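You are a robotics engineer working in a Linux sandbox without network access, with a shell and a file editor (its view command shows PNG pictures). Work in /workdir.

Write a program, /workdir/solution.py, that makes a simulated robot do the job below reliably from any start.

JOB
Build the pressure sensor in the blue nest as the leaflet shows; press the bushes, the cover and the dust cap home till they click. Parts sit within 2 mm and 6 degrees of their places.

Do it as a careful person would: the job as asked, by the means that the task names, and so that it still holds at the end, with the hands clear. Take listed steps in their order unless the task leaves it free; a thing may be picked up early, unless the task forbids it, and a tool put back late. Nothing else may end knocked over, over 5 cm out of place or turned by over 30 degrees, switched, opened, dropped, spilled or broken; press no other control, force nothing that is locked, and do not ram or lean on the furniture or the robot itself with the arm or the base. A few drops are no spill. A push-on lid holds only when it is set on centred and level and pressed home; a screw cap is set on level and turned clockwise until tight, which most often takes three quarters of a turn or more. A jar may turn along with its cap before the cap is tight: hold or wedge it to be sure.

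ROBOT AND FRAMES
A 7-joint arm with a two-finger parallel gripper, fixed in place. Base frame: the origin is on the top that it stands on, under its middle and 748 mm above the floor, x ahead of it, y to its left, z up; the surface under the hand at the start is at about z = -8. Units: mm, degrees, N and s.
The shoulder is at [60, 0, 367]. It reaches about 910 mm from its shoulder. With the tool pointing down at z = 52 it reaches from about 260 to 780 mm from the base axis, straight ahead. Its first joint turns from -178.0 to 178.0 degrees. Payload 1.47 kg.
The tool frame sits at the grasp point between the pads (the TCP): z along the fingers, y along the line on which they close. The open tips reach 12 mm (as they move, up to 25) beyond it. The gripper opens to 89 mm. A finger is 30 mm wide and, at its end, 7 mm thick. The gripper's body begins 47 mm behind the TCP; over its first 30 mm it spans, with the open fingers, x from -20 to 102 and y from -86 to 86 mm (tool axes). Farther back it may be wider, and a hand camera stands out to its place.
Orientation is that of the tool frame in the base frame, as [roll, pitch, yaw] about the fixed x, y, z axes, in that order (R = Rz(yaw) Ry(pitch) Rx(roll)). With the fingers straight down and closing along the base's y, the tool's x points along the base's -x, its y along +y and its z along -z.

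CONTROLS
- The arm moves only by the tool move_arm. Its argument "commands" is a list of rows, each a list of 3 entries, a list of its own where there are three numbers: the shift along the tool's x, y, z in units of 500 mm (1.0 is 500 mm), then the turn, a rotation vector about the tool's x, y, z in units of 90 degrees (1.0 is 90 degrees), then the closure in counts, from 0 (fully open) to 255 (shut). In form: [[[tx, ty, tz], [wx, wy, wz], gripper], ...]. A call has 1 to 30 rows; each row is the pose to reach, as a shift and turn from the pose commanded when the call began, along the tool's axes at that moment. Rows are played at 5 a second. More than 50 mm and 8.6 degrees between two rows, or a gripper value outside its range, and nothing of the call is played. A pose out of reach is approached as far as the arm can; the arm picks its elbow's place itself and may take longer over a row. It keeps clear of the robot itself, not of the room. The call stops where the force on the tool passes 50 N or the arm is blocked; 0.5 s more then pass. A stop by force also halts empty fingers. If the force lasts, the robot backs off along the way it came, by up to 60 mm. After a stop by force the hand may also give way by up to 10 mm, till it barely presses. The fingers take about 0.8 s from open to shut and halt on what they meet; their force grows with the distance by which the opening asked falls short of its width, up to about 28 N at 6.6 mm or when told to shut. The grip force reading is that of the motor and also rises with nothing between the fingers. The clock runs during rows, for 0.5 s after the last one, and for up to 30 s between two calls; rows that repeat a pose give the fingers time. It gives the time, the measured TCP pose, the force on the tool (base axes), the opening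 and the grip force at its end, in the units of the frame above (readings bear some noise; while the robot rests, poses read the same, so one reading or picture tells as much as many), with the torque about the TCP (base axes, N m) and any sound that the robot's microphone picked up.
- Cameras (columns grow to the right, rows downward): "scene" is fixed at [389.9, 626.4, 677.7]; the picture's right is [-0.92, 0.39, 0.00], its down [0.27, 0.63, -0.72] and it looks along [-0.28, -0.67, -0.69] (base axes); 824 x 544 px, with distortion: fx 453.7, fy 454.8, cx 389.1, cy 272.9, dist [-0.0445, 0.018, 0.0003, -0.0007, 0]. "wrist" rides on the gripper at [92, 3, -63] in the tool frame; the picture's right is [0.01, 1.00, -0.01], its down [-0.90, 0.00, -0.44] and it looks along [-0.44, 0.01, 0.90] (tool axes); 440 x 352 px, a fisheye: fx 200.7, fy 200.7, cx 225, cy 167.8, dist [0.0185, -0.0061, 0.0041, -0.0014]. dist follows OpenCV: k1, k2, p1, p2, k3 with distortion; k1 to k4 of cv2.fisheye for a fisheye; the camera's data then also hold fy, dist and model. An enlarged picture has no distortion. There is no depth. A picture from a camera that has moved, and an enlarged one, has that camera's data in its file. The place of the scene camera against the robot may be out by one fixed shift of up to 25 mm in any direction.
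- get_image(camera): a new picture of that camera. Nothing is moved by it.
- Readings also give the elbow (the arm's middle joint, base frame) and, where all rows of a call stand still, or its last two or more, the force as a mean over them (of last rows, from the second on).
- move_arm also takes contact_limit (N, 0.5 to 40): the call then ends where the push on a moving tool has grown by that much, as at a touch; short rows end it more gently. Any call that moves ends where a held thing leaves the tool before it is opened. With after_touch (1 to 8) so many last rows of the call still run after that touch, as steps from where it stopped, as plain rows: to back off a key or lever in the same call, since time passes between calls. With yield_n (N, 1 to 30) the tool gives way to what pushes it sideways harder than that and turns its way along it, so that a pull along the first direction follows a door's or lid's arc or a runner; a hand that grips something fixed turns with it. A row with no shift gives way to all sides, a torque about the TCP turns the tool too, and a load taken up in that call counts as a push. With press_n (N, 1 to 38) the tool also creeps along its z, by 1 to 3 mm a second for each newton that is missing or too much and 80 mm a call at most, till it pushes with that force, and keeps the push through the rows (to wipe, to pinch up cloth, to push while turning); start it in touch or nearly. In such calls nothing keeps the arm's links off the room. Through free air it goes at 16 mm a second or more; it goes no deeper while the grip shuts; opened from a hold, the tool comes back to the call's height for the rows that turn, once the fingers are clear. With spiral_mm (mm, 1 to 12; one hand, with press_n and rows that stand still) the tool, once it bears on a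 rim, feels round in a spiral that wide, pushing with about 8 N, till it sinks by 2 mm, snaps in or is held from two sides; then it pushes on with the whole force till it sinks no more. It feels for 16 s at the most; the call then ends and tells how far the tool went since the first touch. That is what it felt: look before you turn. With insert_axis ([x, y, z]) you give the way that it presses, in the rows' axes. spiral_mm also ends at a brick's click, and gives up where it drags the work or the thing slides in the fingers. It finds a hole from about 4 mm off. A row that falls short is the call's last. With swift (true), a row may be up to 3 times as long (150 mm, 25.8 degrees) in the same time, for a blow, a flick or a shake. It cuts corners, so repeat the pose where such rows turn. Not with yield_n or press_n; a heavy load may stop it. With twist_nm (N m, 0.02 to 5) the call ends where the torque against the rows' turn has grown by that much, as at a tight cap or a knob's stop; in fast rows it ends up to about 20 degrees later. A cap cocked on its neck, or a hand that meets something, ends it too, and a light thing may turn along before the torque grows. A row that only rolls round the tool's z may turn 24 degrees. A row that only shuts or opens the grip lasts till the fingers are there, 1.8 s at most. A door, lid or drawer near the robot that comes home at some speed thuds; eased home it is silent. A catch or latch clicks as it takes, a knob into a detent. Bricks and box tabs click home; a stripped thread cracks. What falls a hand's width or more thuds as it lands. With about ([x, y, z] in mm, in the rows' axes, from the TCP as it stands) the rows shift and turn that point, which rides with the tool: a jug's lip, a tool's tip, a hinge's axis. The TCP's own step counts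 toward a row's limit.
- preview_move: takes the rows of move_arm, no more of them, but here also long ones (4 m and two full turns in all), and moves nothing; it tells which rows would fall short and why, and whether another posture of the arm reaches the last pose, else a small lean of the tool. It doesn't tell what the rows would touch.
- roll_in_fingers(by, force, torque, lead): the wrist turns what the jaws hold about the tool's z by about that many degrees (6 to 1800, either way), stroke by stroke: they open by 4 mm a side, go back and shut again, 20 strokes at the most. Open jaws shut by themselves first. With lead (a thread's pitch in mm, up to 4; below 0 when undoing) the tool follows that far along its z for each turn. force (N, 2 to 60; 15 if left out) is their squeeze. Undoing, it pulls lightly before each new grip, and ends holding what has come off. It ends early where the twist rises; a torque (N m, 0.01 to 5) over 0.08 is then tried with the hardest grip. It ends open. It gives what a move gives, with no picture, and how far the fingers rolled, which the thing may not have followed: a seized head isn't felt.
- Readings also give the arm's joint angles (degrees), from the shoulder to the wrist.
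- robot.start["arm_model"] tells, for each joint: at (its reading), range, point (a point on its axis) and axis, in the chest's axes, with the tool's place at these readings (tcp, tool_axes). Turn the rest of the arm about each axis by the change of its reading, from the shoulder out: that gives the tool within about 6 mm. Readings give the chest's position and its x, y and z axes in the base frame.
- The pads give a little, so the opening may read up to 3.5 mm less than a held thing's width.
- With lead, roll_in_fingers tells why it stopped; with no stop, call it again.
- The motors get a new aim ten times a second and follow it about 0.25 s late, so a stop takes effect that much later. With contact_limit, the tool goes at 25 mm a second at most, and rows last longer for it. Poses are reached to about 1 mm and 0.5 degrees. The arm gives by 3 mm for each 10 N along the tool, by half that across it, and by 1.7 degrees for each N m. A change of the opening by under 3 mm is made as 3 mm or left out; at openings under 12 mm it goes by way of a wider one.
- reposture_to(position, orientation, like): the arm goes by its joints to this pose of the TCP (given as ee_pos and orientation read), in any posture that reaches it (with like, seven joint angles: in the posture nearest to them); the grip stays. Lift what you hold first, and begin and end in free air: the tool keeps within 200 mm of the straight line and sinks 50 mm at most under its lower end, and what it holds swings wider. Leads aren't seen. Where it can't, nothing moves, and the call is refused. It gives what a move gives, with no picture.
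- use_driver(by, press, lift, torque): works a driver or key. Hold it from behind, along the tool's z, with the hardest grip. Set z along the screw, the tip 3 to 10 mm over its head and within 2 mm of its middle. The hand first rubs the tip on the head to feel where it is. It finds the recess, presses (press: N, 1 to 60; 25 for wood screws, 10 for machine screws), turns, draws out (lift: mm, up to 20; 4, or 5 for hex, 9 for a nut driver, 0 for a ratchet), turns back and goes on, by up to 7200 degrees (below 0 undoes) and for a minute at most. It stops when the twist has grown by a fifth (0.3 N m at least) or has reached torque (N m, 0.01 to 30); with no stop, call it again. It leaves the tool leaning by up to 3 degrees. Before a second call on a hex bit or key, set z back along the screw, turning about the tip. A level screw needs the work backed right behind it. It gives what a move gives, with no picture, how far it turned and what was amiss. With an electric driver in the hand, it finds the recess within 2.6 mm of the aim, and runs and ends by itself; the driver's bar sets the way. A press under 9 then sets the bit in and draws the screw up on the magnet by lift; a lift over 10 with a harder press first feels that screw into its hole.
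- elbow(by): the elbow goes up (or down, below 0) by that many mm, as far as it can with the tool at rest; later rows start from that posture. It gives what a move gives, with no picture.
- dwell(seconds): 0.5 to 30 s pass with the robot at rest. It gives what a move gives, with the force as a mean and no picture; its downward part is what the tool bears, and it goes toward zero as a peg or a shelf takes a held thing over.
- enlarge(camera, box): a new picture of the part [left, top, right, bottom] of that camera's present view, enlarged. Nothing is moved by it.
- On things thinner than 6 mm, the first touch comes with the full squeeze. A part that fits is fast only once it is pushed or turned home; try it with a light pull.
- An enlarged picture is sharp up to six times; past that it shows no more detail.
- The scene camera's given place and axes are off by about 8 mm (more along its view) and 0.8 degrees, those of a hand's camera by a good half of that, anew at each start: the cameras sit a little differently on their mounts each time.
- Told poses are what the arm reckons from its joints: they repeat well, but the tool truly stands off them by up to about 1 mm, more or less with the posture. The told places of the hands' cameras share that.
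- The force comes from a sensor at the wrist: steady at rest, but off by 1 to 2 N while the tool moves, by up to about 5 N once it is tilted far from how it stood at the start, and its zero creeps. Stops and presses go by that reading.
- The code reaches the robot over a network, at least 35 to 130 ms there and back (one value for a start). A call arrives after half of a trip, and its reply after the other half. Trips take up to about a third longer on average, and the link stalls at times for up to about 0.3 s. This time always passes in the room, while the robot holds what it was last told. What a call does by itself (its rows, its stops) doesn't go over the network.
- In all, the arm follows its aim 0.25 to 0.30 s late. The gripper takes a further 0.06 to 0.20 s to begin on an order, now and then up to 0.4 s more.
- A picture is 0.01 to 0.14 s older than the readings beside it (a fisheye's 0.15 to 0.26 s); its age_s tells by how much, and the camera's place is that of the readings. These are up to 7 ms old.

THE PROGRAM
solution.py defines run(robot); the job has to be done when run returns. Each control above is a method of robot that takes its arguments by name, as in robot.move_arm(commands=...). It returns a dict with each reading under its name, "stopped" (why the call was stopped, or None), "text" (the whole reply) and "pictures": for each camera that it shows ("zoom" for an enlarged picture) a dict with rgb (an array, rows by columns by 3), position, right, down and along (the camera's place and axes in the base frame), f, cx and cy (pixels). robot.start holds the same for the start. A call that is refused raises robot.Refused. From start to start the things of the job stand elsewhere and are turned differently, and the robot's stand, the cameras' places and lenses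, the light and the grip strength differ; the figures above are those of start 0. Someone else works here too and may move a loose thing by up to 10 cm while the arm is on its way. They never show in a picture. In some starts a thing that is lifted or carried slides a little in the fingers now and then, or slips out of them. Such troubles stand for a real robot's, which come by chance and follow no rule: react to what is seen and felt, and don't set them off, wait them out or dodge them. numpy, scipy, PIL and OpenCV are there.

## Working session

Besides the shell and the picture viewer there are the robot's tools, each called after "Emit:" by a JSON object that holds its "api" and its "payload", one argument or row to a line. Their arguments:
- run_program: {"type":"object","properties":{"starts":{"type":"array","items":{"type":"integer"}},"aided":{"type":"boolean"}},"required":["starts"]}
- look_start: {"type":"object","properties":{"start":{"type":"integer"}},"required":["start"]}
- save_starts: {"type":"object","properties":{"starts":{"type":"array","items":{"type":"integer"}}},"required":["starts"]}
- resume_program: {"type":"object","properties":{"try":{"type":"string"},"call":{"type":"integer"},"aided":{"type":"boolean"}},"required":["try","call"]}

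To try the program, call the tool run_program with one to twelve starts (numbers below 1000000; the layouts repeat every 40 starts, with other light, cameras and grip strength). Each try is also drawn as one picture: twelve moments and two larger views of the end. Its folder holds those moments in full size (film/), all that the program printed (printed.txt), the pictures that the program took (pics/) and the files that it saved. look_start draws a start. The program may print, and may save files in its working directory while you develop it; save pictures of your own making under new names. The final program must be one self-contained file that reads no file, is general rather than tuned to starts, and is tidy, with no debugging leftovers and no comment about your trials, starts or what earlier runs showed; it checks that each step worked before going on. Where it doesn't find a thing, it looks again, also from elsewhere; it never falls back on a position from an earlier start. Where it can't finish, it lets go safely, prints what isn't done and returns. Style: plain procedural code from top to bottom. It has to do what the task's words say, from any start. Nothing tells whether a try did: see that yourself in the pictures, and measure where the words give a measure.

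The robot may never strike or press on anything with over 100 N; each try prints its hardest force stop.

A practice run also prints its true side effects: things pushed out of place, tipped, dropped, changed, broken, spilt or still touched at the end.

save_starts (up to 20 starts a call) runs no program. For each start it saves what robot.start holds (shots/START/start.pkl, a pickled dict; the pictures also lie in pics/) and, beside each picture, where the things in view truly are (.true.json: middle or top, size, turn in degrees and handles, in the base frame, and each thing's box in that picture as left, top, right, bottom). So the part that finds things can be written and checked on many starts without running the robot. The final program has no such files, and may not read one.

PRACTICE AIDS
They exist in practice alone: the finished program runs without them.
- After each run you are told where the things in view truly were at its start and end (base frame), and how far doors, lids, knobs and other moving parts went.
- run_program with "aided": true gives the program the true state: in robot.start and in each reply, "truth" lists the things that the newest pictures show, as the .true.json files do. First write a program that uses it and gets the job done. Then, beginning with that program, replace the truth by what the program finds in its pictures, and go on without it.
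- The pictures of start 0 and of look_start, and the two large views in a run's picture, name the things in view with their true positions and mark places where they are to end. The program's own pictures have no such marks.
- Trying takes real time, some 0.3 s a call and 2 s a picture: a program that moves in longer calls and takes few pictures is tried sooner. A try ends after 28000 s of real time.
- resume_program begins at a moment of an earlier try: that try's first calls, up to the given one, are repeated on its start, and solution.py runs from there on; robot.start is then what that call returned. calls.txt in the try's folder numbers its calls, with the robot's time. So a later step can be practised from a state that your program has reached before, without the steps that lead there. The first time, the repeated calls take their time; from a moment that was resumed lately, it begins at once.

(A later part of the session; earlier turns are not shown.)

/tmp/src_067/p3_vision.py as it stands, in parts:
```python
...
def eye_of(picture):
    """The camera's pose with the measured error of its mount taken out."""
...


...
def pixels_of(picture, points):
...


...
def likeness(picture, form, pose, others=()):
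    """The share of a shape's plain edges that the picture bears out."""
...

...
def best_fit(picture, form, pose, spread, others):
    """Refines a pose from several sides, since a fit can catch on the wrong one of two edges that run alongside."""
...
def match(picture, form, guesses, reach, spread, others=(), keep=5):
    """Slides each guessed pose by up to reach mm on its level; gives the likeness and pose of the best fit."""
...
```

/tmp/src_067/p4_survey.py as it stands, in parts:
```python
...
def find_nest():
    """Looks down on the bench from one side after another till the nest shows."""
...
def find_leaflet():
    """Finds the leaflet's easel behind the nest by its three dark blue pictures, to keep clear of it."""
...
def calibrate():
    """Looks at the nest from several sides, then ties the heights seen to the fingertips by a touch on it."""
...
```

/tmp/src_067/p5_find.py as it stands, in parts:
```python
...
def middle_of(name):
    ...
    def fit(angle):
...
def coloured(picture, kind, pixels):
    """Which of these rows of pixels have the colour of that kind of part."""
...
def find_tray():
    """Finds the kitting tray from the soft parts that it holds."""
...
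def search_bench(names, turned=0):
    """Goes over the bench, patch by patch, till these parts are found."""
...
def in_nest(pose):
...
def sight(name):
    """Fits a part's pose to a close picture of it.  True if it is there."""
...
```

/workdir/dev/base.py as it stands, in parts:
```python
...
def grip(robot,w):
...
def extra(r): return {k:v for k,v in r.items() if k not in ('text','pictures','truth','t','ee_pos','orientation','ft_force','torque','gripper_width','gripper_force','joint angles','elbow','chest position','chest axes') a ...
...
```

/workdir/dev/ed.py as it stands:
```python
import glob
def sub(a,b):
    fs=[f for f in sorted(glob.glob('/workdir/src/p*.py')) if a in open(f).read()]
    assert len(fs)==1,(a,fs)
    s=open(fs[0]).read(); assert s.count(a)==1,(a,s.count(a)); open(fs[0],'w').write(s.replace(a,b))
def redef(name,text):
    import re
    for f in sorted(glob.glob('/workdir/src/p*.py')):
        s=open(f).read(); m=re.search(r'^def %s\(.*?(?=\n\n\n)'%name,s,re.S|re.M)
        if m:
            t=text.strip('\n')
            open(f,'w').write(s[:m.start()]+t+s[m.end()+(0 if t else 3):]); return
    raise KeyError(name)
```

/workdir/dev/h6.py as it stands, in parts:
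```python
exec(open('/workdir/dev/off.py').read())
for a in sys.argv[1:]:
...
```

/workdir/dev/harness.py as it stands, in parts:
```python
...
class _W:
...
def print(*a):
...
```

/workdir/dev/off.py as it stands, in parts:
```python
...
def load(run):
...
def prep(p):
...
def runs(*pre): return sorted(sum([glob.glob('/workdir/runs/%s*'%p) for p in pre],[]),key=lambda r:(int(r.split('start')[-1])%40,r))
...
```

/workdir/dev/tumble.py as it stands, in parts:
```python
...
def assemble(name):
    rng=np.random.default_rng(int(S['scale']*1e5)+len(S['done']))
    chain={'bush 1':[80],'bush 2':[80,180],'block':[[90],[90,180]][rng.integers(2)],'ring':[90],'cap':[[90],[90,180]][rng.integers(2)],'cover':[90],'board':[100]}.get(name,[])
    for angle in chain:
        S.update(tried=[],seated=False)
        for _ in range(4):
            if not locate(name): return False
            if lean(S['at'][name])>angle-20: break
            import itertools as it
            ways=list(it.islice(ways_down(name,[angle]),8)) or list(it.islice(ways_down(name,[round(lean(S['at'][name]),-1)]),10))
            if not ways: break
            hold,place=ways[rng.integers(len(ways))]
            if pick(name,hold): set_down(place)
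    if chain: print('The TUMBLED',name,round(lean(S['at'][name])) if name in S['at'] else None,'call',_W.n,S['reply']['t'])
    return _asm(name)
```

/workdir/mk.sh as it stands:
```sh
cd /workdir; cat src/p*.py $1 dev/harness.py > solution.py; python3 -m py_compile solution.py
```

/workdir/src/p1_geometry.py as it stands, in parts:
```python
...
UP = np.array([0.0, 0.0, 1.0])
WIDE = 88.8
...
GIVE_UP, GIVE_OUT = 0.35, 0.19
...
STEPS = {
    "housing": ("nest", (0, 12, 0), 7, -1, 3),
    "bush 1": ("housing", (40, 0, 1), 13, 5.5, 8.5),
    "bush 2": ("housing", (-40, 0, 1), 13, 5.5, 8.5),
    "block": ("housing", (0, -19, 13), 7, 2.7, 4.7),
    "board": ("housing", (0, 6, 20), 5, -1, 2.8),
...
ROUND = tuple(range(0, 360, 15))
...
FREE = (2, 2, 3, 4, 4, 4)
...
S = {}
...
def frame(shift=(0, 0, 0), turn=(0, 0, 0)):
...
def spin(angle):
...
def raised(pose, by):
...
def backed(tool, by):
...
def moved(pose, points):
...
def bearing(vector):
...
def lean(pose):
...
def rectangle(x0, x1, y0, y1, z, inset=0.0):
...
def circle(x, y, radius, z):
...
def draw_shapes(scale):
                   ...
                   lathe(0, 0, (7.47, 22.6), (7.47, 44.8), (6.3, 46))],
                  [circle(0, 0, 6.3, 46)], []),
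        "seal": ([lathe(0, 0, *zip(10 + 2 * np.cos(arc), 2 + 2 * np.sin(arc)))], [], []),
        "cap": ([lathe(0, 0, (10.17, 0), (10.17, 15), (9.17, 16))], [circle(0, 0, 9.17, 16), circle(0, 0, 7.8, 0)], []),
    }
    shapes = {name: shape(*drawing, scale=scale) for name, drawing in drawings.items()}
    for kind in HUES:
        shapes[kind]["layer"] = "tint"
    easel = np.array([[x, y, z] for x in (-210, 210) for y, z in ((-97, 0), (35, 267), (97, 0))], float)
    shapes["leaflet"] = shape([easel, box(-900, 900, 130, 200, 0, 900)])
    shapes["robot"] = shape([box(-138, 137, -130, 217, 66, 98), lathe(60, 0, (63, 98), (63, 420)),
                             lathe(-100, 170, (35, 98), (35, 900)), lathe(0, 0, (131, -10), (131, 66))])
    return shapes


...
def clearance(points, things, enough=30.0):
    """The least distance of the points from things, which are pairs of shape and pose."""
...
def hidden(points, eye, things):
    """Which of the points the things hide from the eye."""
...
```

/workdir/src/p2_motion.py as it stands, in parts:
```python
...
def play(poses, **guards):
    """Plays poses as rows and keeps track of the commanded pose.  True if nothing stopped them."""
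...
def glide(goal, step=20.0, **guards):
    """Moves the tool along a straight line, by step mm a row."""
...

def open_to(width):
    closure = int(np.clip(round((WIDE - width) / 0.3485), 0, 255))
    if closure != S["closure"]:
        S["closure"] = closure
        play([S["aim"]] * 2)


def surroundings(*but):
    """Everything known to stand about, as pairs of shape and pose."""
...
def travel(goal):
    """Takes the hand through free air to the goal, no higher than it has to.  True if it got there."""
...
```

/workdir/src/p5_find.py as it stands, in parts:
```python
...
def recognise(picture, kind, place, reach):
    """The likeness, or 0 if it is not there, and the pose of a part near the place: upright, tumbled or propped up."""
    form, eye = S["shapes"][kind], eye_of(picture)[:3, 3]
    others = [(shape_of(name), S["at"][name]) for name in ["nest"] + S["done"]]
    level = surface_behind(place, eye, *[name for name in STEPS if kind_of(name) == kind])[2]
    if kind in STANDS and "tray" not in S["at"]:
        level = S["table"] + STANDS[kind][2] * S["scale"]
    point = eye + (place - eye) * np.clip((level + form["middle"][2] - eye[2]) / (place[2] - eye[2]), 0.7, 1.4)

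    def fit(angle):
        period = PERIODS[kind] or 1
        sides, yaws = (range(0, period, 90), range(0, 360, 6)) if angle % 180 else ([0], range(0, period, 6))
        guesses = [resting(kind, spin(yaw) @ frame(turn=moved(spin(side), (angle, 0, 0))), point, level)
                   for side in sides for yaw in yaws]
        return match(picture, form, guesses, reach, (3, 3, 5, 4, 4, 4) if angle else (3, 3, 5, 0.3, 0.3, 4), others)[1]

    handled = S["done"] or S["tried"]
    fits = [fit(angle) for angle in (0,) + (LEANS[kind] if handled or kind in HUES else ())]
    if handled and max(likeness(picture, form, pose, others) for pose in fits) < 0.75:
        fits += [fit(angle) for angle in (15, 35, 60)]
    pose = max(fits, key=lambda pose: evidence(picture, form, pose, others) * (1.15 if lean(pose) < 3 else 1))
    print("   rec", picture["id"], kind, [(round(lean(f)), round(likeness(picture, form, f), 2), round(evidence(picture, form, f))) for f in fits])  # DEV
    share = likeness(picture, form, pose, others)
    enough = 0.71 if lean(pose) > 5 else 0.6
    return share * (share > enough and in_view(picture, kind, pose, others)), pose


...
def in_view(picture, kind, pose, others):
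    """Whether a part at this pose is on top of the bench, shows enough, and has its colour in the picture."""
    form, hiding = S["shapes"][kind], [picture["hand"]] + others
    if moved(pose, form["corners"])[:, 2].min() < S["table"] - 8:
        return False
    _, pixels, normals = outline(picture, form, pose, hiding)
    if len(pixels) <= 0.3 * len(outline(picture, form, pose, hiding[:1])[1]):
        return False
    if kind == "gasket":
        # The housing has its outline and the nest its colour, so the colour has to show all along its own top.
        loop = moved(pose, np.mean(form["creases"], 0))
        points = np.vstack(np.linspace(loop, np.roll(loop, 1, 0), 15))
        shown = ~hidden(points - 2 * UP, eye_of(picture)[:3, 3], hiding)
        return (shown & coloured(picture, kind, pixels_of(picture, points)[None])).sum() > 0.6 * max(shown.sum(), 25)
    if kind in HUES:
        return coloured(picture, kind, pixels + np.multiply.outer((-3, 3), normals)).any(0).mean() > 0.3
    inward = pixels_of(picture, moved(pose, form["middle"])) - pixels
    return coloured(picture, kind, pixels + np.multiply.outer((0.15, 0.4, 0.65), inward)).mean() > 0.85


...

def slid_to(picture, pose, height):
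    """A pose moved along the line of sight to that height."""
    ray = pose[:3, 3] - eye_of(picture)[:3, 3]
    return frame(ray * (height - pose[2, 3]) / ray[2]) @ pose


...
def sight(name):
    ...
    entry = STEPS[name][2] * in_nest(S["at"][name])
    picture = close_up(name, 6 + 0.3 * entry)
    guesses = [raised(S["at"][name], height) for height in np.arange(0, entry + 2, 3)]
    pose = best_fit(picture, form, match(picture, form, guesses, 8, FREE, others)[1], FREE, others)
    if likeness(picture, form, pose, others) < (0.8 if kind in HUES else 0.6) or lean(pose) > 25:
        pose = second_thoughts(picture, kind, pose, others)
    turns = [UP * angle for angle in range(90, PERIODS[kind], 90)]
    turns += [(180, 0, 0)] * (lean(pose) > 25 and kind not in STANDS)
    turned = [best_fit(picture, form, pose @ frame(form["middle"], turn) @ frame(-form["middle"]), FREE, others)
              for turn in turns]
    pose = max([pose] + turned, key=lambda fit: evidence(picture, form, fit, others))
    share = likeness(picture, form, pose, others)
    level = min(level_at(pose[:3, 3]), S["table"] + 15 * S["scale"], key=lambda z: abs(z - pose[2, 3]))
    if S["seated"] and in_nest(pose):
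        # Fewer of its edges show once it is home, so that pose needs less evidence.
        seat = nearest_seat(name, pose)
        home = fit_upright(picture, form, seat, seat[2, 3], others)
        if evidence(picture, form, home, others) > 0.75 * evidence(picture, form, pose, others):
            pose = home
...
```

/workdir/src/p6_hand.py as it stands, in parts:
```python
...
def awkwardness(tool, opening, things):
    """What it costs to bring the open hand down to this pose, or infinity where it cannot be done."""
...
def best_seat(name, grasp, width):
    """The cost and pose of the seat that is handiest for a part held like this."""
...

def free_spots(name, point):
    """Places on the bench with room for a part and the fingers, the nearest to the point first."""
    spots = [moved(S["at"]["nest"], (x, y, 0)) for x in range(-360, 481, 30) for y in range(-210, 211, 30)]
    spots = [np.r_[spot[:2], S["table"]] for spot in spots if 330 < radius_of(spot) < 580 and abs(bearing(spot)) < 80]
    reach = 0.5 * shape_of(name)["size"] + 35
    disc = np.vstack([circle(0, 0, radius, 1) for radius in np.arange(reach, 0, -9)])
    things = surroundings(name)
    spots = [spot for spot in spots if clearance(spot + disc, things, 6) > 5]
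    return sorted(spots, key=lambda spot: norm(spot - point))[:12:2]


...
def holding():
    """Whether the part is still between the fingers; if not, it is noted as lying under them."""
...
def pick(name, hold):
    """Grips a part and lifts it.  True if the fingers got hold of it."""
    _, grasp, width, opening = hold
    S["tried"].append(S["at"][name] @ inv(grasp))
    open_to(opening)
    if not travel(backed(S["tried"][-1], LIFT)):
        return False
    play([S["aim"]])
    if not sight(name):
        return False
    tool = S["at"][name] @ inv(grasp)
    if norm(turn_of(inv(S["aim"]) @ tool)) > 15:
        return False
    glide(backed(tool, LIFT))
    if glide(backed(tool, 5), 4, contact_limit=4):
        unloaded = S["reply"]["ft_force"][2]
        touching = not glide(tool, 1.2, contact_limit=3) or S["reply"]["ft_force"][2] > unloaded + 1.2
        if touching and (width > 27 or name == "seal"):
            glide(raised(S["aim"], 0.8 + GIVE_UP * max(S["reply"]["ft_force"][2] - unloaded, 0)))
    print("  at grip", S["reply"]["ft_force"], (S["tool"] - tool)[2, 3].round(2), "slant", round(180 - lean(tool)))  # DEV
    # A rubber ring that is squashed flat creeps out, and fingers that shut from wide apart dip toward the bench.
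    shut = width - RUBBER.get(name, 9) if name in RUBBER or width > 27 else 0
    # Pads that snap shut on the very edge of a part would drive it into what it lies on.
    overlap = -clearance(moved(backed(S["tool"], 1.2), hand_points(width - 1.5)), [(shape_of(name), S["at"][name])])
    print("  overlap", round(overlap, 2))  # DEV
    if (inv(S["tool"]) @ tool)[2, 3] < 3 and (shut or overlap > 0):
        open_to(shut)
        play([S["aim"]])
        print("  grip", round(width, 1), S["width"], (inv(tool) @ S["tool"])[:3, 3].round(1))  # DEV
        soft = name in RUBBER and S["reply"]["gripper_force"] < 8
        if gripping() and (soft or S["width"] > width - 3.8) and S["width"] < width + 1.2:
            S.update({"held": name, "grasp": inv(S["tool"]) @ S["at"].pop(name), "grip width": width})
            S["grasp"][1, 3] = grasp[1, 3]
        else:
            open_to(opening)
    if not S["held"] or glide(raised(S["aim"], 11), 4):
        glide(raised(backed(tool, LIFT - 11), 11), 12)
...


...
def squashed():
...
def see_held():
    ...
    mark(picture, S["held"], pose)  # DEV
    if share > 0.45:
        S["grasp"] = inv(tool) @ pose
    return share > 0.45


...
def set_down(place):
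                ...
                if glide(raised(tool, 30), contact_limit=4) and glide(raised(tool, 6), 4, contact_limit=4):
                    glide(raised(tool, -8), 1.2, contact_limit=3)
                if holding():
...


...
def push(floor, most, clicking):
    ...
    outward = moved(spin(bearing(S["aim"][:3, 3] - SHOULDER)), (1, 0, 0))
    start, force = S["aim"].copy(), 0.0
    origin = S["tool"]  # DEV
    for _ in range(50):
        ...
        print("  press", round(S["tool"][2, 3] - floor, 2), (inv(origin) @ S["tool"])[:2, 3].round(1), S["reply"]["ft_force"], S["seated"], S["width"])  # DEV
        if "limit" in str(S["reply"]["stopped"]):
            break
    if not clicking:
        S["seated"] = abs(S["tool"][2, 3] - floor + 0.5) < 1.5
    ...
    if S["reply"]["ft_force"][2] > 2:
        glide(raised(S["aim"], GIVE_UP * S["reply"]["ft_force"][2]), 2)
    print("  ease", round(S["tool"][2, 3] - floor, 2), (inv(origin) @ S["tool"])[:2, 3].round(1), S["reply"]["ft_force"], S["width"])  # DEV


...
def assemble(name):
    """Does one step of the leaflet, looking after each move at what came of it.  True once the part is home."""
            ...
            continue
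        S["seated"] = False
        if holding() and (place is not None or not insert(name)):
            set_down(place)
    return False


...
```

View /workdir/view/s.png

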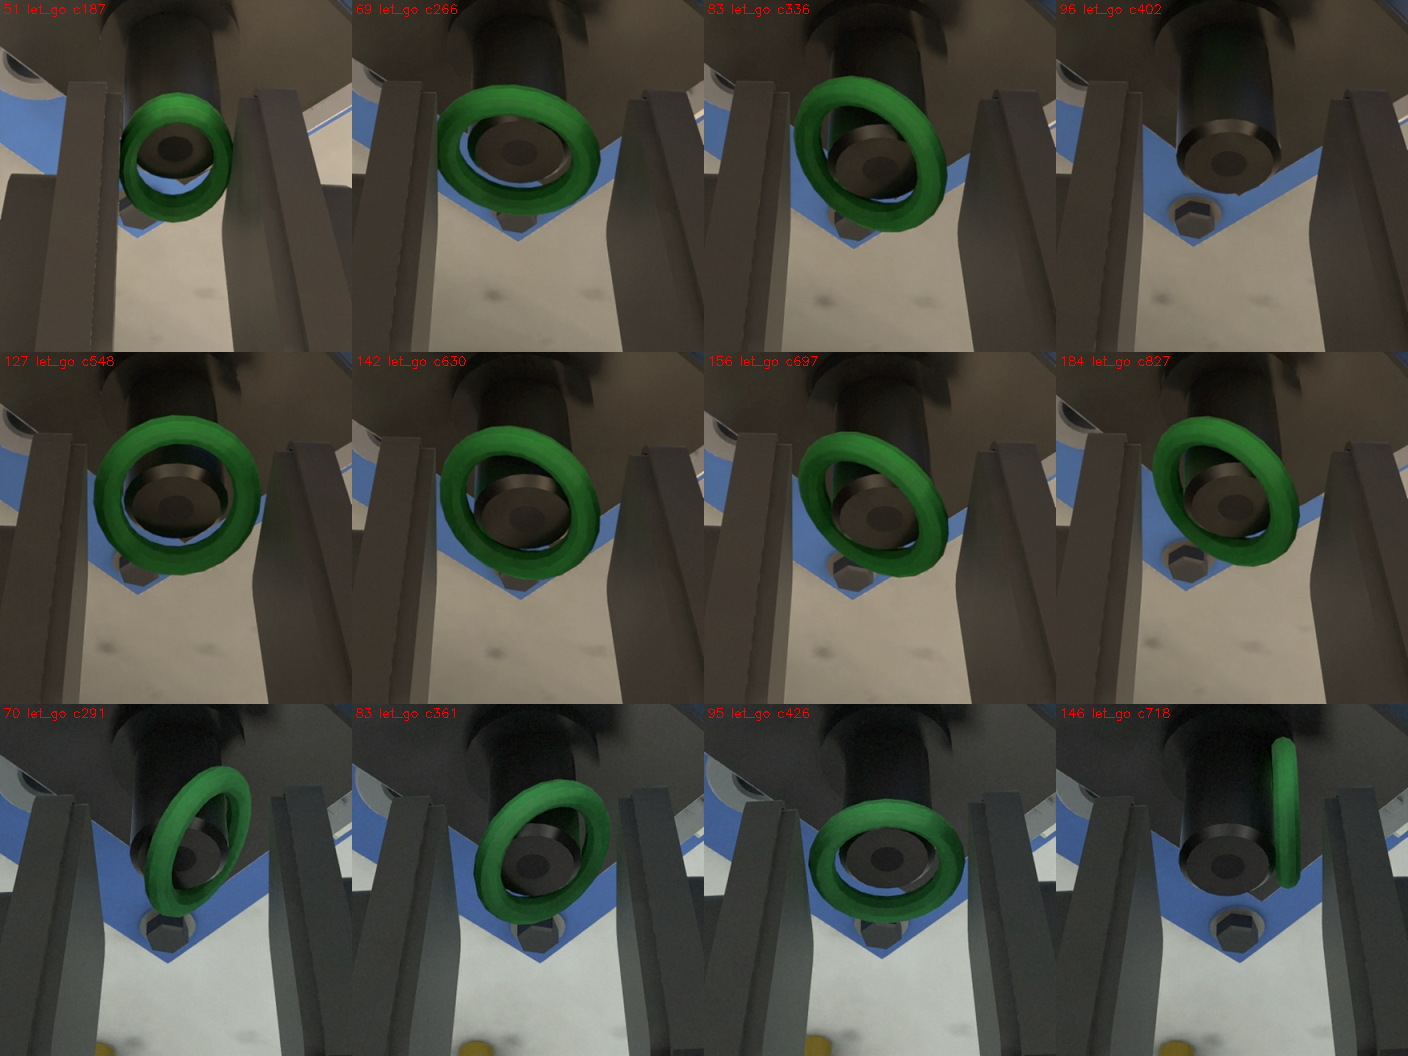

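```bash
cd /workdir && cat dev/off.py | head -30; python3 - <<'P'
import pickle,glob,re,numpy as np
from collections import defaultdict
np.set_printoptions(suppress=True,precision=2,linewidth=200)
D=[];no=0
for f in sorted(glob.glob('runs/059*/log.pkl')+glob.glob('runs/06[27]*/log.pkl')):
    P=pickle.load(open(f,'rb'))['pics']
    q=[p for p in P if p.get('fit',[0])[0]=='seal' and p['tag']=='close_up'][:2]
    if len(q)<2: continue
    p=q[1]
    if 'tray' not in p['at']: no+=1; continue
    D.append((np.linalg.inv(p['at']['tray'])@p['fit'][1])[:3,3]-np.array((52,-42,15))*p['scale'])
D=np.array(D); print(len(D),'no tray',no,D.mean(0),D.std(0),abs(D).max(0))
H=defaultdict(list)
for f in sorted(glob.glob('runs/059*/trace.txt')+glob.glob('runs/06[237]*/trace.txt')+glob.glob('runs/07*/trace.txt')):
    st='seal'
    for l in open(f):
        m=re.match(r'#### == STEP (\w+)',l)
        if m: st=m.group(1)
        if l.startswith('####   held') and not ('073' in f): H[st].append(float(l.split()[-1]))
for k,v in H.items(): print(k,len(v),np.sort(v)[:22],np.median(v))
P
```

```text
import glob,pickle,sys,time
exec(''.join(open(f).read() for f in sorted(glob.glob('/workdir/src/p*.py'))))
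np.set_printoptions(suppress=True,precision=2,linewidth=200)
def load(run):
    d=pickle.load(open(run+'/log.pkl','rb')); S.clear(); S.update(d['S']); S['seated']=False; S['shapes']=draw_shapes(S.get('scale',1.0))
    for i,p in enumerate(d['pics']): p['id']=i
    return d['pics']
def prep(p):
    p['hand']=(hand_shape(p['width']),p['tool']); p['smooth']=cv2.GaussianBlur((p["rgb"].astype(np.float32)/255)**1.4,(0,0),0.8); p["tint"]=(p["smooth"]+0.004)/(p["smooth"].sum(2,keepdims=True)+0.012)**0.75; return p
def over(p,things,k=1,text='',gam=.8,others=None):
    im=cv2.resize((255*(p['rgb']/255)**gam).astype(np.uint8),None,fx=k,fy=k,interpolation=cv2.INTER_CUBIC if k>=1 else cv2.INTER_AREA)
    for n,(f,M) in enumerate(things):
        _,u,_=outline(p,f,M,[t for j,t in enumerate(things) if j!=n] if others is None else others,3/k)
        u=((u+.5)*k-.5).round().astype(int); im[u[:,1],u[:,0]]=(255,0,255)
    cv2.putText(im,text,(3,13),0,.42,(255,0,0),1); return im
def save(ims,n,name='s'):
    h=max(i.shape[0] for i in ims); w=max(i.shape[1] for i in ims)
    ims=[np.pad(i,((0,h-i.shape[0]),(0,w-i.shape[1]),(0,0))) for i in ims]
    while len(ims)%n: ims.append(ims[0]*0)
    cv2.imwrite(f'/workdir/view/{name}.png',np.vstack([np.hstack(ims[i:i+n]) for i in range(0,len(ims),n)])[...,::-1])
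def runs(*pre): return sorted(sum([glob.glob('/workdir/runs/%s*'%p) for p in pre],[]),key=lambda r:(int(r.split('start')[-1])%40,r))
NM={'open housing':'housing','flanged bush':'bush','contact block':'block','circuit board':'board','gel ring':'ring','cover gasket':'gasket','stem cover':'cover','stem seal':'seal','dust cap':'cap'}
def true_pose(t):
    M=frame(t['centre'][:2]+[t['foot_top_z'][0]],(0,0,t['yaw']))
    return M@frame((0,13*S['scale'],0)) if t['name']=='open housing' else M
31 no tray 0 [-0.05  0.6   0.08] [0.87 1.75 0.13] [2.36 6.64 0.47]
housing 80 [0.6  0.65 0.66 0.67 0.68 0.7  0.71 0.71 0.71 0.71 0.72 0.72 0.72 0.73 0.73 0.73 0.73 0.74 0.74 0.74 0.74 0.74] 0.76
bush 197 [0.62 0.71 0.72 0.73 0.73 0.74 0.75 0.75 0.75 0.75 0.75 0.75 0.76 0.76 0.76 0.76 0.77 0.77 0.77 0.77 0.77 0.77] 0.83
block 96 [0.53 0.53 0.53 0.68 0.7  0.71 0.71 0.72 0.73 0.74 0.74 0.74 0.74 0.75 0.75 0.75 0.75 0.76 0.76 0.76 0.77 0.77] 0.8
board 82 [0.7  0.72 0.74 0.75 0.75 0.75 0.76 0.76 0.77 0.78 0.78 0.78 0.78 0.79 0.79 0.79 0.8  0.8  0.8  0.81 0.81 0.81] 0.83
ring 83 [0.61 0.63 0.66 0.66 0.72 0.75 0.76 0.77 0.77 0.77 0.78 0.78 0.78 0.79 0.79 0.8  0.8  0.8  0.8  0.81 0.81 0.81] 0.83
gasket 92 [0.78 0.78 0.81 0.81 0.82 0.82 0.82 0.83 0.83 0.83 0.84 0.84 0.85 0.85 0.85 0.85 0.85 0.85 0.85 0.86 0.86 0.86] 0.89
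cover 71 [0.67 0.67 0.67 0.68 0.68 0.68 0.69 0.69 0.7  0.7  0.7  0.71 0.71 0.71 0.71 0.71 0.71 0.71 0.71 0.71 0.71 0.71] 0.73
seal 101 [0.29 0.34 0.35 0.36 0.41 0.43 0.47 0.51 0.54 0.58 0.6  0.62 0.66 0.66 0.68 0.68 0.77 0.79 0.8  0.84 0.85 0.85] 0.9
cap 69 [0.67 0.82 0.83 0.83 0.84 0.85 0.85 0.85 0.85 0.86 0.86 0.86 0.86 0.86 0.87 0.87 0.87 0.87 0.87 0.88 0.88 0.88] 0.9
```

```bash
cd /workdir && cat src/p3_vision.py
```

```text
# ---------------------------------------------------------------- pictures

def camera_of(picture):
    """The camera's pose as the robot tells it."""
    axes = np.column_stack([picture["right"], picture["down"], picture["along"]])
    return frame(picture["position"], Rotation.from_matrix(axes).as_rotvec(degrees=True))


def eye_of(picture):
    """The camera's pose with the measured error of its mount taken out."""
    return picture["told"] @ S["mount"]


def through_lens(lens, points):
    """Pixels of points in the camera's frame."""
    if lens.get("model") != "fisheye":
        return points[..., :2] / np.maximum(points[..., 2:], 1) * lens["f"] + (lens["cx"], lens["cy"])
    off = np.maximum(norm(points[..., :2], axis=-1, keepdims=True), 1e-9)
    angle = np.arctan2(off, points[..., 2:])
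    bent = np.minimum(angle, 1.4) ** 2
    angle = angle * (1 + sum(k * bent ** (i + 1) for i, k in enumerate(lens["dist"])))
    return points[..., :2] / off * angle * (lens["f"], lens["fy"]) + (lens["cx"], lens["cy"])


def pixels_of(picture, points):
    return through_lens(picture, moved(inv(eye_of(picture)), points))


def sampled(image, pixels):
    return cv2.remap(image, pixels.astype(np.float32), None, cv2.INTER_LINEAR, borderMode=cv2.BORDER_REPLICATE)


def snap(point=None, radius=0.0):
    """A picture from the hand's camera: its whole view, or enlarged on a ball round a point."""
    if point is None:
        reply = S["robot"].get_image(camera="wrist")
    else:
        seen = moved(inv(S["tool"] @ S["camera"] @ S["mount"]), point)
        size = np.array(S["lens"]["rgb"].shape[1::-1])
        half = int(np.clip(S["lens"]["f"] * np.arctan(radius / norm(seen)), 20, size[1] / 2))
        u, v = np.clip(through_lens(S["lens"], seen), half, size - half).astype(int).tolist()
        reply = S["robot"].enlarge(camera="wrist", box=[u - half, v - half, u + half, v + half])
    picture = dict(reply["pictures"]["wrist" if point is None else "zoom"])
    tool = frame(picture["position"] - (S["tool"] @ S["camera"])[:3, 3]) @ S["tool"]
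    picture.update(told=camera_of(picture), hand=(hand_shape(S["width"]), tool))
    picture["smooth"] = cv2.GaussianBlur((picture["rgb"].astype(np.float32) / 255) ** 1.4, (0, 0), 0.8)
    picture["tint"] = (picture["smooth"] + 0.004) / (picture["smooth"].sum(2, keepdims=True) + 0.012) ** 0.75
    return picture


def stand_over(point, distance, turned=0.0, tilted=0.0):
    """Brings the camera that far from the point, where it sees it past the open fingers."""
    sight = moved(frame(turn=(0, -14, 0)), UP) * distance + (S["camera"] @ S["mount"])[:3, 3]
    points = moving_points()
    options = itertools.product((0, 30, -30, 60, -60, 90, -90, 130, -130), (0, 10, -10, 20, -20, 30, 40, 50))
    for turn, tilt in sorted(options, key=lambda option: abs(option[0]) + 2 * abs(option[1])):
        pose = tool_frame(point, bearing(point - SHOULDER) + turned + turn, tilted + tilt) @ frame(-sight)
        eye = (pose @ S["camera"])[:3, 3]
        tall = [(S["shapes"][name], S["at"][name]) for name in ("robot", "leaflet") if name in S["at"]]
        if room_at(pose, points) > 16 and not hidden(np.array([point]), eye, tall)[0] and travel(pose):
            play([pose])
            return True
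    return False


def top_view(picture, middle, half, step):
    """The picture as laid flat on the level of the middle: its colours, their places, and which are in view."""
    ticks = np.arange(-half, half, step)
    places = np.stack(np.meshgrid(ticks, ticks, 0.0), -1)[:, :, 0] + middle
    pixels = pixels_of(picture, places)
    inside = ((pixels > 0) & (pixels < np.array(picture["rgb"].shape[1::-1]) - 1)).all(-1)
    return sampled(picture["rgb"], pixels).astype(np.float32), places, inside


def outline(picture, form, pose, others=(), step=4.0):
    """Points on the edges of a shape that the picture can show: in its frame, as pixels, and their normals."""
    points, normals = [], []
    for number, corners in enumerate(form["solids"] + form["loops"] + form["creases"]):
        pixels = pixels_of(picture, moved(pose, corners))
        order = np.arange(len(corners))
        if number < len(form["solids"]):
            order = cv2.convexHull(pixels.astype(np.float32), returnPoints=False).ravel()
        after = np.roll(order, -1)
        edges = pixels[after] - pixels[order]
        lengths = norm(edges, axis=1)
        ends = np.r_[0, np.cumsum(lengths)]
        along = np.arange(step / 2, min(ends[-1], 5000), step)
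        i = np.searchsorted(ends, along) - 1
        share = ((along - ends[i]) / lengths[i])[:, None]
        points.append(corners[order[i]] * (1 - share) + corners[after[i]] * share)
        normals.append(edges[i, ::-1] * (1, -1) / lengths[i, None])
    points, normals = np.vstack(points), np.vstack(normals)
    places = moved(pose, points)
    pixels = pixels_of(picture, places)
    seen = ((pixels > 4) & (pixels < np.array(picture["rgb"].shape[1::-1]) - 5)).all(1)
    seen &= ~hidden(places, eye_of(picture)[:3, 3], [(form, pose)] + list(others))
    return points[seen], pixels[seen], normals[seen]


def nearest_edges(image, pixels, normals, reach):
    """How far along each normal the likeliest edge lies, and whether there is one."""
    ticks = np.arange(-reach - 1, reach + 1.01, 0.5)
    lines = pixels[:, None] + normals[:, None] * ticks[:, None]
    across = normals[:, None, ::-1] * (1, -1)
    profile = sum(sampled(image, lines + across * side) for side in (-1.5, 0, 1.5)) / 3
    slope = 0.36 * norm(profile[:, 2:] - profile[:, :-2], axis=2) / (profile.mean((1, 2))[:, None] + 0.005) ** 0.64
    before, here, after, ticks = slope[:, :-2], slope[:, 1:-1], slope[:, 2:], ticks[2:-2]
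    merit = ((here >= after) & (here > before)) * np.sqrt(here) * np.exp(-1.4 * (ticks / reach) ** 2)
    best = (np.arange(len(pixels)), merit.argmax(1))
    bend = np.minimum(before[best] - 2 * here[best] + after[best], -1e-9)
    return ticks[best[1]] + 0.25 * (before[best] - after[best]) / bend, (merit[best] > 0) & (here[best] > 0.012)


def adjust(views, spread, reaches):
    """Finds the small unknowns, of that spread, which lay shapes on the edges in pictures.

    A view is a picture, a shape, a function from the unknowns to its pose, and what may hide it.
    """
    spread = np.array(spread, float)
    unknowns = np.zeros(len(spread))
    for reach in reaches:
        slopes, misses = [np.zeros((0, len(spread)))], [np.zeros(0)]
        for picture, form, place, others in views:
            points, pixels, normals = outline(picture, form, place(unknowns), others)
            if len(points) > 5:
                miss, found = nearest_edges(picture[form["layer"] if reach > 3 else "smooth"], pixels, normals, reach)
                nudged = [pixels_of(picture, moved(place(unknowns + 0.001 * nudge), points)) - pixels
                          for nudge in np.diag(spread)]
                slopes.append(1000 * (np.array(nudged) * normals).sum(2).T[found])
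                misses.append(miss[found])
        slopes, misses = np.vstack(slopes), np.concatenate(misses)
        change = np.zeros(len(spread))
        for _ in range(12):
            weighted = slopes.T * 0.5 / (1 + ((slopes @ change - misses) / (0.25 * reach)) ** 2)
            change = np.linalg.solve(weighted @ slopes + np.eye(len(spread)), weighted @ misses - unknowns / spread)
        unknowns = unknowns + change * spread
    return unknowns


def edge_field(image, blur):
    """For each pixel the doubled direction across the edge there, of length up to 1 for a clear one."""
    dx, dy = (cv2.Sobel(image ** 0.36, cv2.CV_32F, i, 1 - i, scale=0.125) for i in (1, 0))
    xx, yy, xy = (cv2.GaussianBlur(product.sum(2), (0, 0), blur) for product in (dx * dx, dy * dy, dx * dy))
    floor = 2 * np.median(xx + yy) + 0.008 ** 2
    return np.dstack([xx - yy, 2 * xy]) / (xx + yy + floor)[..., None]


def doubled(normals):
    return np.column_stack([normals[:, 0] ** 2 - normals[:, 1] ** 2, 2 * normals[:, 0] * normals[:, 1]])


def borne_out(picture, form, pose, others, layer):
    """For each point on the edges of a shape, whether the picture has such an edge there."""
    _, pixels, normals = outline(picture, form, pose, [picture["hand"]] + list(others))
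    if len(pixels) < 12:
        return np.zeros(1000, bool)
    if layer + " field" not in picture:
        picture[layer + " field"] = edge_field(picture[layer], 0.8)
    miss, found = nearest_edges(picture[layer], pixels, normals, 3)
    aligned = (sampled(picture[layer + " field"], pixels[None])[0] * doubled(normals)).sum(1) > 0.5
    return found & aligned & (abs(miss) < 1.5)


def likeness(picture, form, pose, others=()):
    """The share of a shape's plain edges that the picture bears out."""
    return float(borne_out(picture, {**form, "creases": []}, pose, others, "smooth").mean())


def evidence(picture, form, pose, others=()):
    """How much speaks for a pose: the edges borne out, less a part of all that should show."""
    return sum((borne_out(picture, form, pose, others, layer) - 0.3).sum() for layer in {"smooth", form["layer"]})


def refine(picture, form, pose, spread, others=(), reaches=(6, 4, 3, 2)):
    """The pose nearby that fits the picture; spread is for its shifts and turns along the base's axes."""
    def place(unknowns):
        return frame(pose[:3, 3] + unknowns[:3], unknowns[3:]) @ frame(-pose[:3, 3]) @ pose
    return place(adjust([(picture, form, place, [picture["hand"]] + list(others))], spread, reaches))


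def best_fit(picture, form, pose, spread, others):
    """Refines a pose from several sides, since a fit can catch on the wrong one of two edges that run alongside."""
    fits = [refine(picture, form, pose, spread, others, (10, 8, 6, 4, 3, 2))]
    fits += [refine(picture, form, frame(shift) @ start, spread, others, (4, 3, 2))
             for start in (pose, fits[0]) for shift in circle(0, 0, 1.3, 0)[::4]]
    return max(fits, key=lambda fit: evidence(picture, form, fit, others))


def match(picture, form, guesses, reach, spread, others=(), keep=5):
    """Slides each guessed pose by up to reach mm on its level; gives the likeness and pose of the best fit."""
    eye = eye_of(picture)
    pixel = max(moved(inv(eye) @ guesses[0], form["middle"])[2], 50) / picture["f"]
    shrink = min(1.0, pixel / min(form["size"] / 64, 1.0))
    span = int(reach / pixel * shrink) + 1
    small = cv2.resize(picture[form["layer"]], None, fx=shrink, fy=shrink, interpolation=cv2.INTER_AREA)
    field = np.pad(edge_field(small, 0.8), ((span, span + 1), (span, span + 1), (0, 0)))
    windows = np.lib.stride_tricks.sliding_window_view(field, (2 * span + 1, 2 * span + 1), (0, 1))
    ranked = []
    for guess in guesses:
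        _, pixels, normals = outline(picture, form, guess, [picture["hand"]] + list(others), 2.5 / shrink)
        if len(pixels) > 12:
            u, v = ((pixels + 0.5) * shrink).astype(int).T
            score = np.tensordot(doubled(normals).astype(np.float32), windows[v, u], 2) / len(pixels) ** 0.5
            shift = (np.array(np.unravel_index(score.argmax(), score.shape))[::-1] - span) / shrink
            middle = moved(guess, form["middle"])
            ray = eye[:3, :3] @ np.r_[pixels_of(picture, middle) + shift - (picture["cx"], picture["cy"]), picture["f"]]
            there = eye[:3, 3] + ray * (middle[2] - eye[2, 3]) / ray[2]
            ranked.append((score.max(), frame(there - middle) @ guess))
    ranked.sort(key=lambda entry: -entry[0])
    fits = [refine(picture, form, pose, spread, others, (2 + 2 / shrink, 2 + 1 / shrink, 3, 2))
            for _, pose in ranked[:keep]] or guesses[:1]
    pose = max(fits, key=lambda fit: evidence(picture, form, fit, others))
    return likeness(picture, form, pose, others), pose
```

```bash
cd /workdir && python3 - <<'P'
import glob,re,numpy as np
from collections import defaultdict
np.set_printoptions(suppress=True,precision=1,linewidth=200)
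H=defaultdict(list)
for f in sorted(glob.glob('runs/05*/trace.txt')+glob.glob('runs/06*/trace.txt')+glob.glob('runs/07[01]*/trace.txt')):
    st='';ws=[]
    for l in open(f):
        m=re.match(r'#### == STEP (\w+)',l)
        if m: st=m.group(1)
        if l.startswith('####   press'):
            try: ws.append(float(l.split()[-1]))
            except: pass
        if l.startswith('####   ease') and ws: H[st].append(max(ws)-ws[0]); ws=[]
for k,v in H.items(): print(k,len(v),np.sort(v)[-14:])
P
```

```text
gasket 95 [ 2.   2.   2.   2.1  2.1  2.4  2.4  3.6  3.9  3.9  4.5  5.2  8.8 10.2]
bush 128 [0. 0. 0. 0. 0. 0. 0. 0. 0. 0. 0. 0. 0. 0.]
cover 54 [0. 0. 0. 0. 0. 0. 0. 0. 0. 0. 0. 0. 0. 0.]
seal 93 [0.4 0.5 0.5 0.5 0.5 0.6 0.6 0.6 0.7 0.8 0.9 0.9 0.9 4. ]
cap 46 [0. 0. 0. 0. 0. 0. 0. 0. 0. 0. 0. 0. 0. 0.]
board 3 [0. 0. 0.]
block 2 [0. 0.]
```

```bash
cd /workdir && grep -n "RUBBER\|unloaded\|ease_off\|over_stand" src/*.py | cut -c1-170
```

```text
src/p1_geometry.py:70:RUBBER = {"ring": 7.5, "seal": 9.7}
src/p6_hand.py:231:        unloaded = S["reply"]["ft_force"][2]
src/p6_hand.py:232:        touching = not glide(tool, 1.2, contact_limit=3) or S["reply"]["ft_force"][2] > unloaded + 1.2
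src/p6_hand.py:234:            glide(raised(S["aim"], 0.8 + GIVE_UP * max(S["reply"]["ft_force"][2] - unloaded, 0)))
src/p6_hand.py:237:    shut = width - RUBBER.get(name, 9) if name in RUBBER or width > 27 else 0
src/p6_hand.py:245:        soft = name in RUBBER and S["reply"]["gripper_force"] < 8
src/p6_hand.py:278:    return S["held"] in RUBBER and S["width"] < S["grip width"] - 2
```

```bash
cd /workdir && python3 - <<'P'
exec(open('dev/ed.py').read())
sub('''def open_to(width):''','''def ease_off(unloaded=0.0, extra=0.0):
    """Rises till the tool no longer presses down, and by some extra."""
    glide(raised(S["aim"], extra + GIVE_UP * max(S["reply"]["ft_force"][2] - unloaded, 0)), 2)


def open_to(width):''')
sub('''    if glide(backed(tool, 5), 4, contact_limit=4):
        unloaded = S["reply"]["ft_force"][2]
''','''    unloaded = S["reply"]["ft_force"][2]
    if glide(backed(tool, 5), 4, contact_limit=4):
''')
sub('''            glide(raised(S["aim"], 0.8 + GIVE_UP * max(S["reply"]["ft_force"][2] - unloaded, 0)))
''','''            ease_off(unloaded, 0.8)
''')
sub('''        else:
            open_to(opening)
    if not S["held"] or''','''        else:
            ease_off(unloaded)
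            open_to(opening)
    if not S["held"] or''')
sub('''        glide(raised(S["aim"], GIVE_UP * S["reply"]["ft_force"][2]), 2)
''','''        ease_off()
''')
sub('''            S.update({"held": name, "grasp": inv(S["tool"]) @ S["at"].pop(name), "grip width": width})
            S["grasp"][1, 3] = grasp[1, 3]
''','''            pose = S["at"].pop(name)
            S.update({"held": name, "grasp": inv(S["tool"]) @ pose, "grip width": width})
            S["grasp"][1, 3] = grasp[1, 3]
            if name == "seal" and not squashed() and not in_nest(pose) and lean(pose) < 3:
                S["stand"] = pose
''')
sub('''def free_spots(name, point):''','''def over_stand(otherwise):
    """Where to let a squashed seal go so that it drops on its stand, whose pin keeps it round in the next grip."""
    stand, S["stand"] = S["stand"], None
    places = [raised(stand, 4.7 * S["scale"]) @ spin(turn) for turn in ROUND] if stand is not None else []
    options = [(awkwardness(place @ inv(S["grasp"]), S["grip width"] + 7, surroundings()), place) for place in places]
    return min([(np.inf, otherwise)] + options, key=lambda option: option[0])[1]


def free_spots(name, point):''')
sub('''        S["seated"] = False
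        if holding() and''','''        S["seated"] = False
        if holding() and squashed():
            place = over_stand(place)
        if holding() and''')
sub('''             seated=False)''','''             seated=False, stand=None)''')
sub('''glide(raised(tool, -8), 1.2, contact_limit=3)''','''glide(raised(tool, 0 if squashed() else -8), 1.2, contact_limit=3)''')
sub('''    if share > 0.45:
        S["grasp"] = inv(tool) @ pose
    return share > 0.45
''','''    fits = share > (0.62 if S["held"] == "seal" else 0.45)
    if fits:
        S["grasp"] = inv(tool) @ pose
    return fits
''')
sub('''    start, force = S["aim"].copy(), 0.0
''','''    start, width, force = S["aim"].copy(), S["width"], 0.0
''')
sub('''        if "limit" in str(S["reply"]["stopped"]):
            break
''','''        # Fingers that are forced apart beside the stem are wedging on something.
        if "limit" in str(S["reply"]["stopped"]) or width + 1.3 < S["width"] < 25:
            break
''')
sub('''        fits += [fit(angle) for angle in (15, 35, 60)]
''','''        fits += [fit(angle) for angle in (15, 35, 60) + (85,) * (kind == "seal")]
''')
sub('''    if kind == "gasket":
        # The housing has its outline and the nest its colour, so the colour has to show all along its own top.
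        loop = moved(pose, np.mean(form["creases"], 0))
        points = np.vstack(np.linspace(loop, np.roll(loop, 1, 0), 15))
        shown = ~hidden(points - 2 * UP, eye_of(picture)[:3, 3], hiding)
        return (shown & coloured(picture, kind, pixels_of(picture, points)[None])).sum() > 0.6 * max(shown.sum(), 25)
''','''    if "spine" in form:
        # Its seat has the same outline, so its colour has to show all the way round.
        points = moved(pose, form["spine"])
        shown = ~hidden(points - 2 * UP, eye_of(picture)[:3, 3], hiding)
        return (shown & coloured(picture, kind, pixels_of(picture, points)[None])).mean() > 0.6 * max(shown.mean(), 0.4)
''')
sub('''    easel = np.array(''','''    corners = scale * rectangle(-25, 25, -32, 32, 3.8, 1.8)
    shapes["gasket"]["spine"] = np.vstack(np.linspace(corners, np.roll(corners, 1, 0), 15))
    shapes["seal"]["spine"] = scale * circle(0, 0, 10, 3)
    easel = np.array(''')
sub('''    share = likeness(picture, form, pose, others)
    level = min(level_at''','''    if kind == "seal" and clearance(moved(pose, form["spine"]), others) < -1:
        # A ring looks the same tipped either way from the line of sight, but it cannot be inside another thing.
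        ray = moved(inv(pose), eye_of(picture)[:3, 3]) - form["middle"]
        mirrored = best_fit(picture, form, turned_over(form, pose, 180 * ray / norm(ray)), FREE, others)
        pose = max(pose, mirrored, key=lambda fit: clearance(moved(fit, form["spine"]), others))
    share = likeness(picture, form, pose, others)
    level = min(level_at''')
sub('''    turned = [best_fit(picture, form, pose @ frame(form["middle"], turn) @ frame(-form["middle"]), FREE, others)
              for turn in turns]
''','''    turned = [best_fit(picture, form, turned_over(form, pose, turn), FREE, others) for turn in turns]
''')
sub('''def slid_to(picture, pose, height):''','''def turned_over(form, pose, turn):
    """The pose of a shape after a turn about its own middle."""
    return pose @ frame(form["middle"], turn) @ frame(-form["middle"])


def slid_to(picture, pose, height):''')
P
cat > dev/h8.py <<'P'
exec(open('/workdir/dev/off.py').read())
def report(name,pics,share): global SH; SH=share
import builtins
def print(*a):
    if not str(a[0]).startswith('   rec'): builtins.print(*a)
for r in sys.argv[1:]:
  for run in runs(r.split(':')[0]):
    P=load(run); bad=0;n=0
    for p in P:
        if p['tag']!='close_up' or p.get('fit',[0])[0]!='seal' or 'seal' not in p['at']: continue
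        if ':' in r and str(p['id']) not in r.split(':')[1].split(','): continue
        S.update(at=dict(p['at']),tried=[1],held=None,mount=p['mount'],done=[n for n in STEPS if n in p['at'] and n not in('seal','cap')]); prep(p)
        close_up=lambda *a: p
        ok=sight('seal'); M=S['at']['seal']; t=[t for t in p['truth'] or [] if t['name']=='stem seal']
        old=p['fit'][1]; was=not np.allclose(old,p['at']['seal']); n+=1
        if ':' in r or ok!=was or (ok and abs(lean(M)-lean(old))>5):
            print(run[-12:],p['id'],'was',was,round(lean(old)),'now',ok,round(SH,2),round(lean(M)),t and ((middle_of('seal')-t[0]['centre']).round(1),t[0].get('tilt')))
    print(run[-12:],n,'checked')
P
timeout 560 python3 dev/h8.py 070_start362:12,13,16 067_start362:186,188,190,191,193,195,197,198,199,200 > /tmp/a.txt & timeout 560 python3 dev/h8.py 062 067_start372 > /tmp/b.txt; wait; cat /tmp/a.txt /tmp/b.txt
```

```text
070_start362 12 was False 0 now True 0.94 85 (array([-0.2,  0. , -0.1]), 95)
070_start362 13 was True 19 now True 0.99 85 (array([-0.1,  0.2, -0.2]), 95)
070_start362 16 was False 0 now False 0.6 0 (array([ 10.9,  11.7, -93.5]), 163)
070_start362 3 checked
067_start362 186 was True 30 now True 1.0 85 (array([-0.3, -0.4, -0.3]), 85)
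067_start362 188 was False 30 now False 0.39 30 (array([-1.1, -0.9, -0.2]), 85)
067_start362 190 was True 30 now True 1.0 95 (array([-0.2, -0.3,  0.4]), 85)
067_start362 191 was False 30 now True 0.97 85 (array([-0.4, -0.4, -0.2]), 85)
067_start362 193 was True 29 now True 1.0 95 (array([-0.5, -0.3, -0.1]), 85)
067_start362 195 was True 35 now True 0.94 95 (array([ 0.5,  0.1, -0.3]), 85)
067_start362 197 was True 28 now True 0.99 85 (array([-0.2, -0.4,  0.1]), 85)
067_start362 198 was True 25 now True 0.97 95 (array([-0. ,  0.2, -0.2]), 85)
067_start362 199 was False 25 now False 0.65 25 (array([-23.4, -22.2,   7.5]), 180)
067_start362 200 was False 25 now False 0.6 25 (array([-23.4, -22.2,   7.5]), 180)
067_start362 10 checked
062_start280 4 checked
062_start281 4 checked
062_start283 6 checked
062_start284 0 checked
062_start289 4 checked
062_start293 4 checked
062_start297 4 checked
062_start301 4 checked
062_start303 4 checked
062_start308 4 checked
062_start313 4 checked
062_start318 4 checked
067_start372 173 was False 0 now True 0.99 87 (array([0.7, 0.2, 0.2]), 87)
067_start372 234 was True 25 now True 1.0 93 (array([0.9, 0.8, 0.4]), 87)
067_start372 235 was False 25 now True 0.76 90 (array([ 2.3,  5.3, 17.2]), 87)
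067_start372 237 was False 25 now True 0.79 88 (array([ 3.8,  4.2, 11.5]), 87)
067_start372 297 was True 25 now True 1.0 93 (array([0.8, 0.6, 0.7]), 87)
067_start372 298 was True 23 now True 0.96 93 (array([-0.2,  1.3, -0.1]), 87)
067_start372 301 was False 23 now True 1.0 93 (array([0.9, 0.5, 0.8]), 87)
067_start372 360 was True 24 now True 1.0 87 (array([1.1, 0.8, 0.5]), 87)
067_start372 361 was True 67 now True 0.99 93 (array([0.9, 0.3, 0.2]), 87)
067_start372 27 checked
```

```bash
cd /workdir && cat > dev/exp3.py <<'P'
_ins=insert; _D={'n':0}
def insert(name):
    if name=='seal' and _D['n']<3:
        _D['n']+=1
        rng=np.random.default_rng(int(S['scale']*1e7)+_D['n'])
        _,seat=best_seat(name,S['grasp'],S['grip width'])
        goal=raised(seat@inv(S['grasp']),STEPS[name][2]*S['scale']+28)
        u=moved(spin(bearing((S['aim']-goal)[:3,3])+rng.uniform(-25,25)),(1,0,0)); d=rng.uniform(0,90)
        if travel(frame(u*(d+40))@goal) and holding():
            sq=squashed(); S['closure']=int((WIDE-max(S['grip width']+4,12.5))/0.3485)
            play([frame(u*max(d+40-14*i,0))@goal for i in range(1,7)])
            S['closure']=255; play([S['aim']]*4); print('The DROP',name,round(d),'call',_W.n,'squashed',sq)
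        if not holding(): return False
    return _ins(name)
def build():
    find_nest(); find_leaflet(); calibrate(); search_bench(STEPS); find_tray()
    for n in ('housing','cover','seal'):
        if not assemble(n): return n
        S['done'].append(n)
P
sh mk.sh dev/exp3.py
```

```text
(no output)
```

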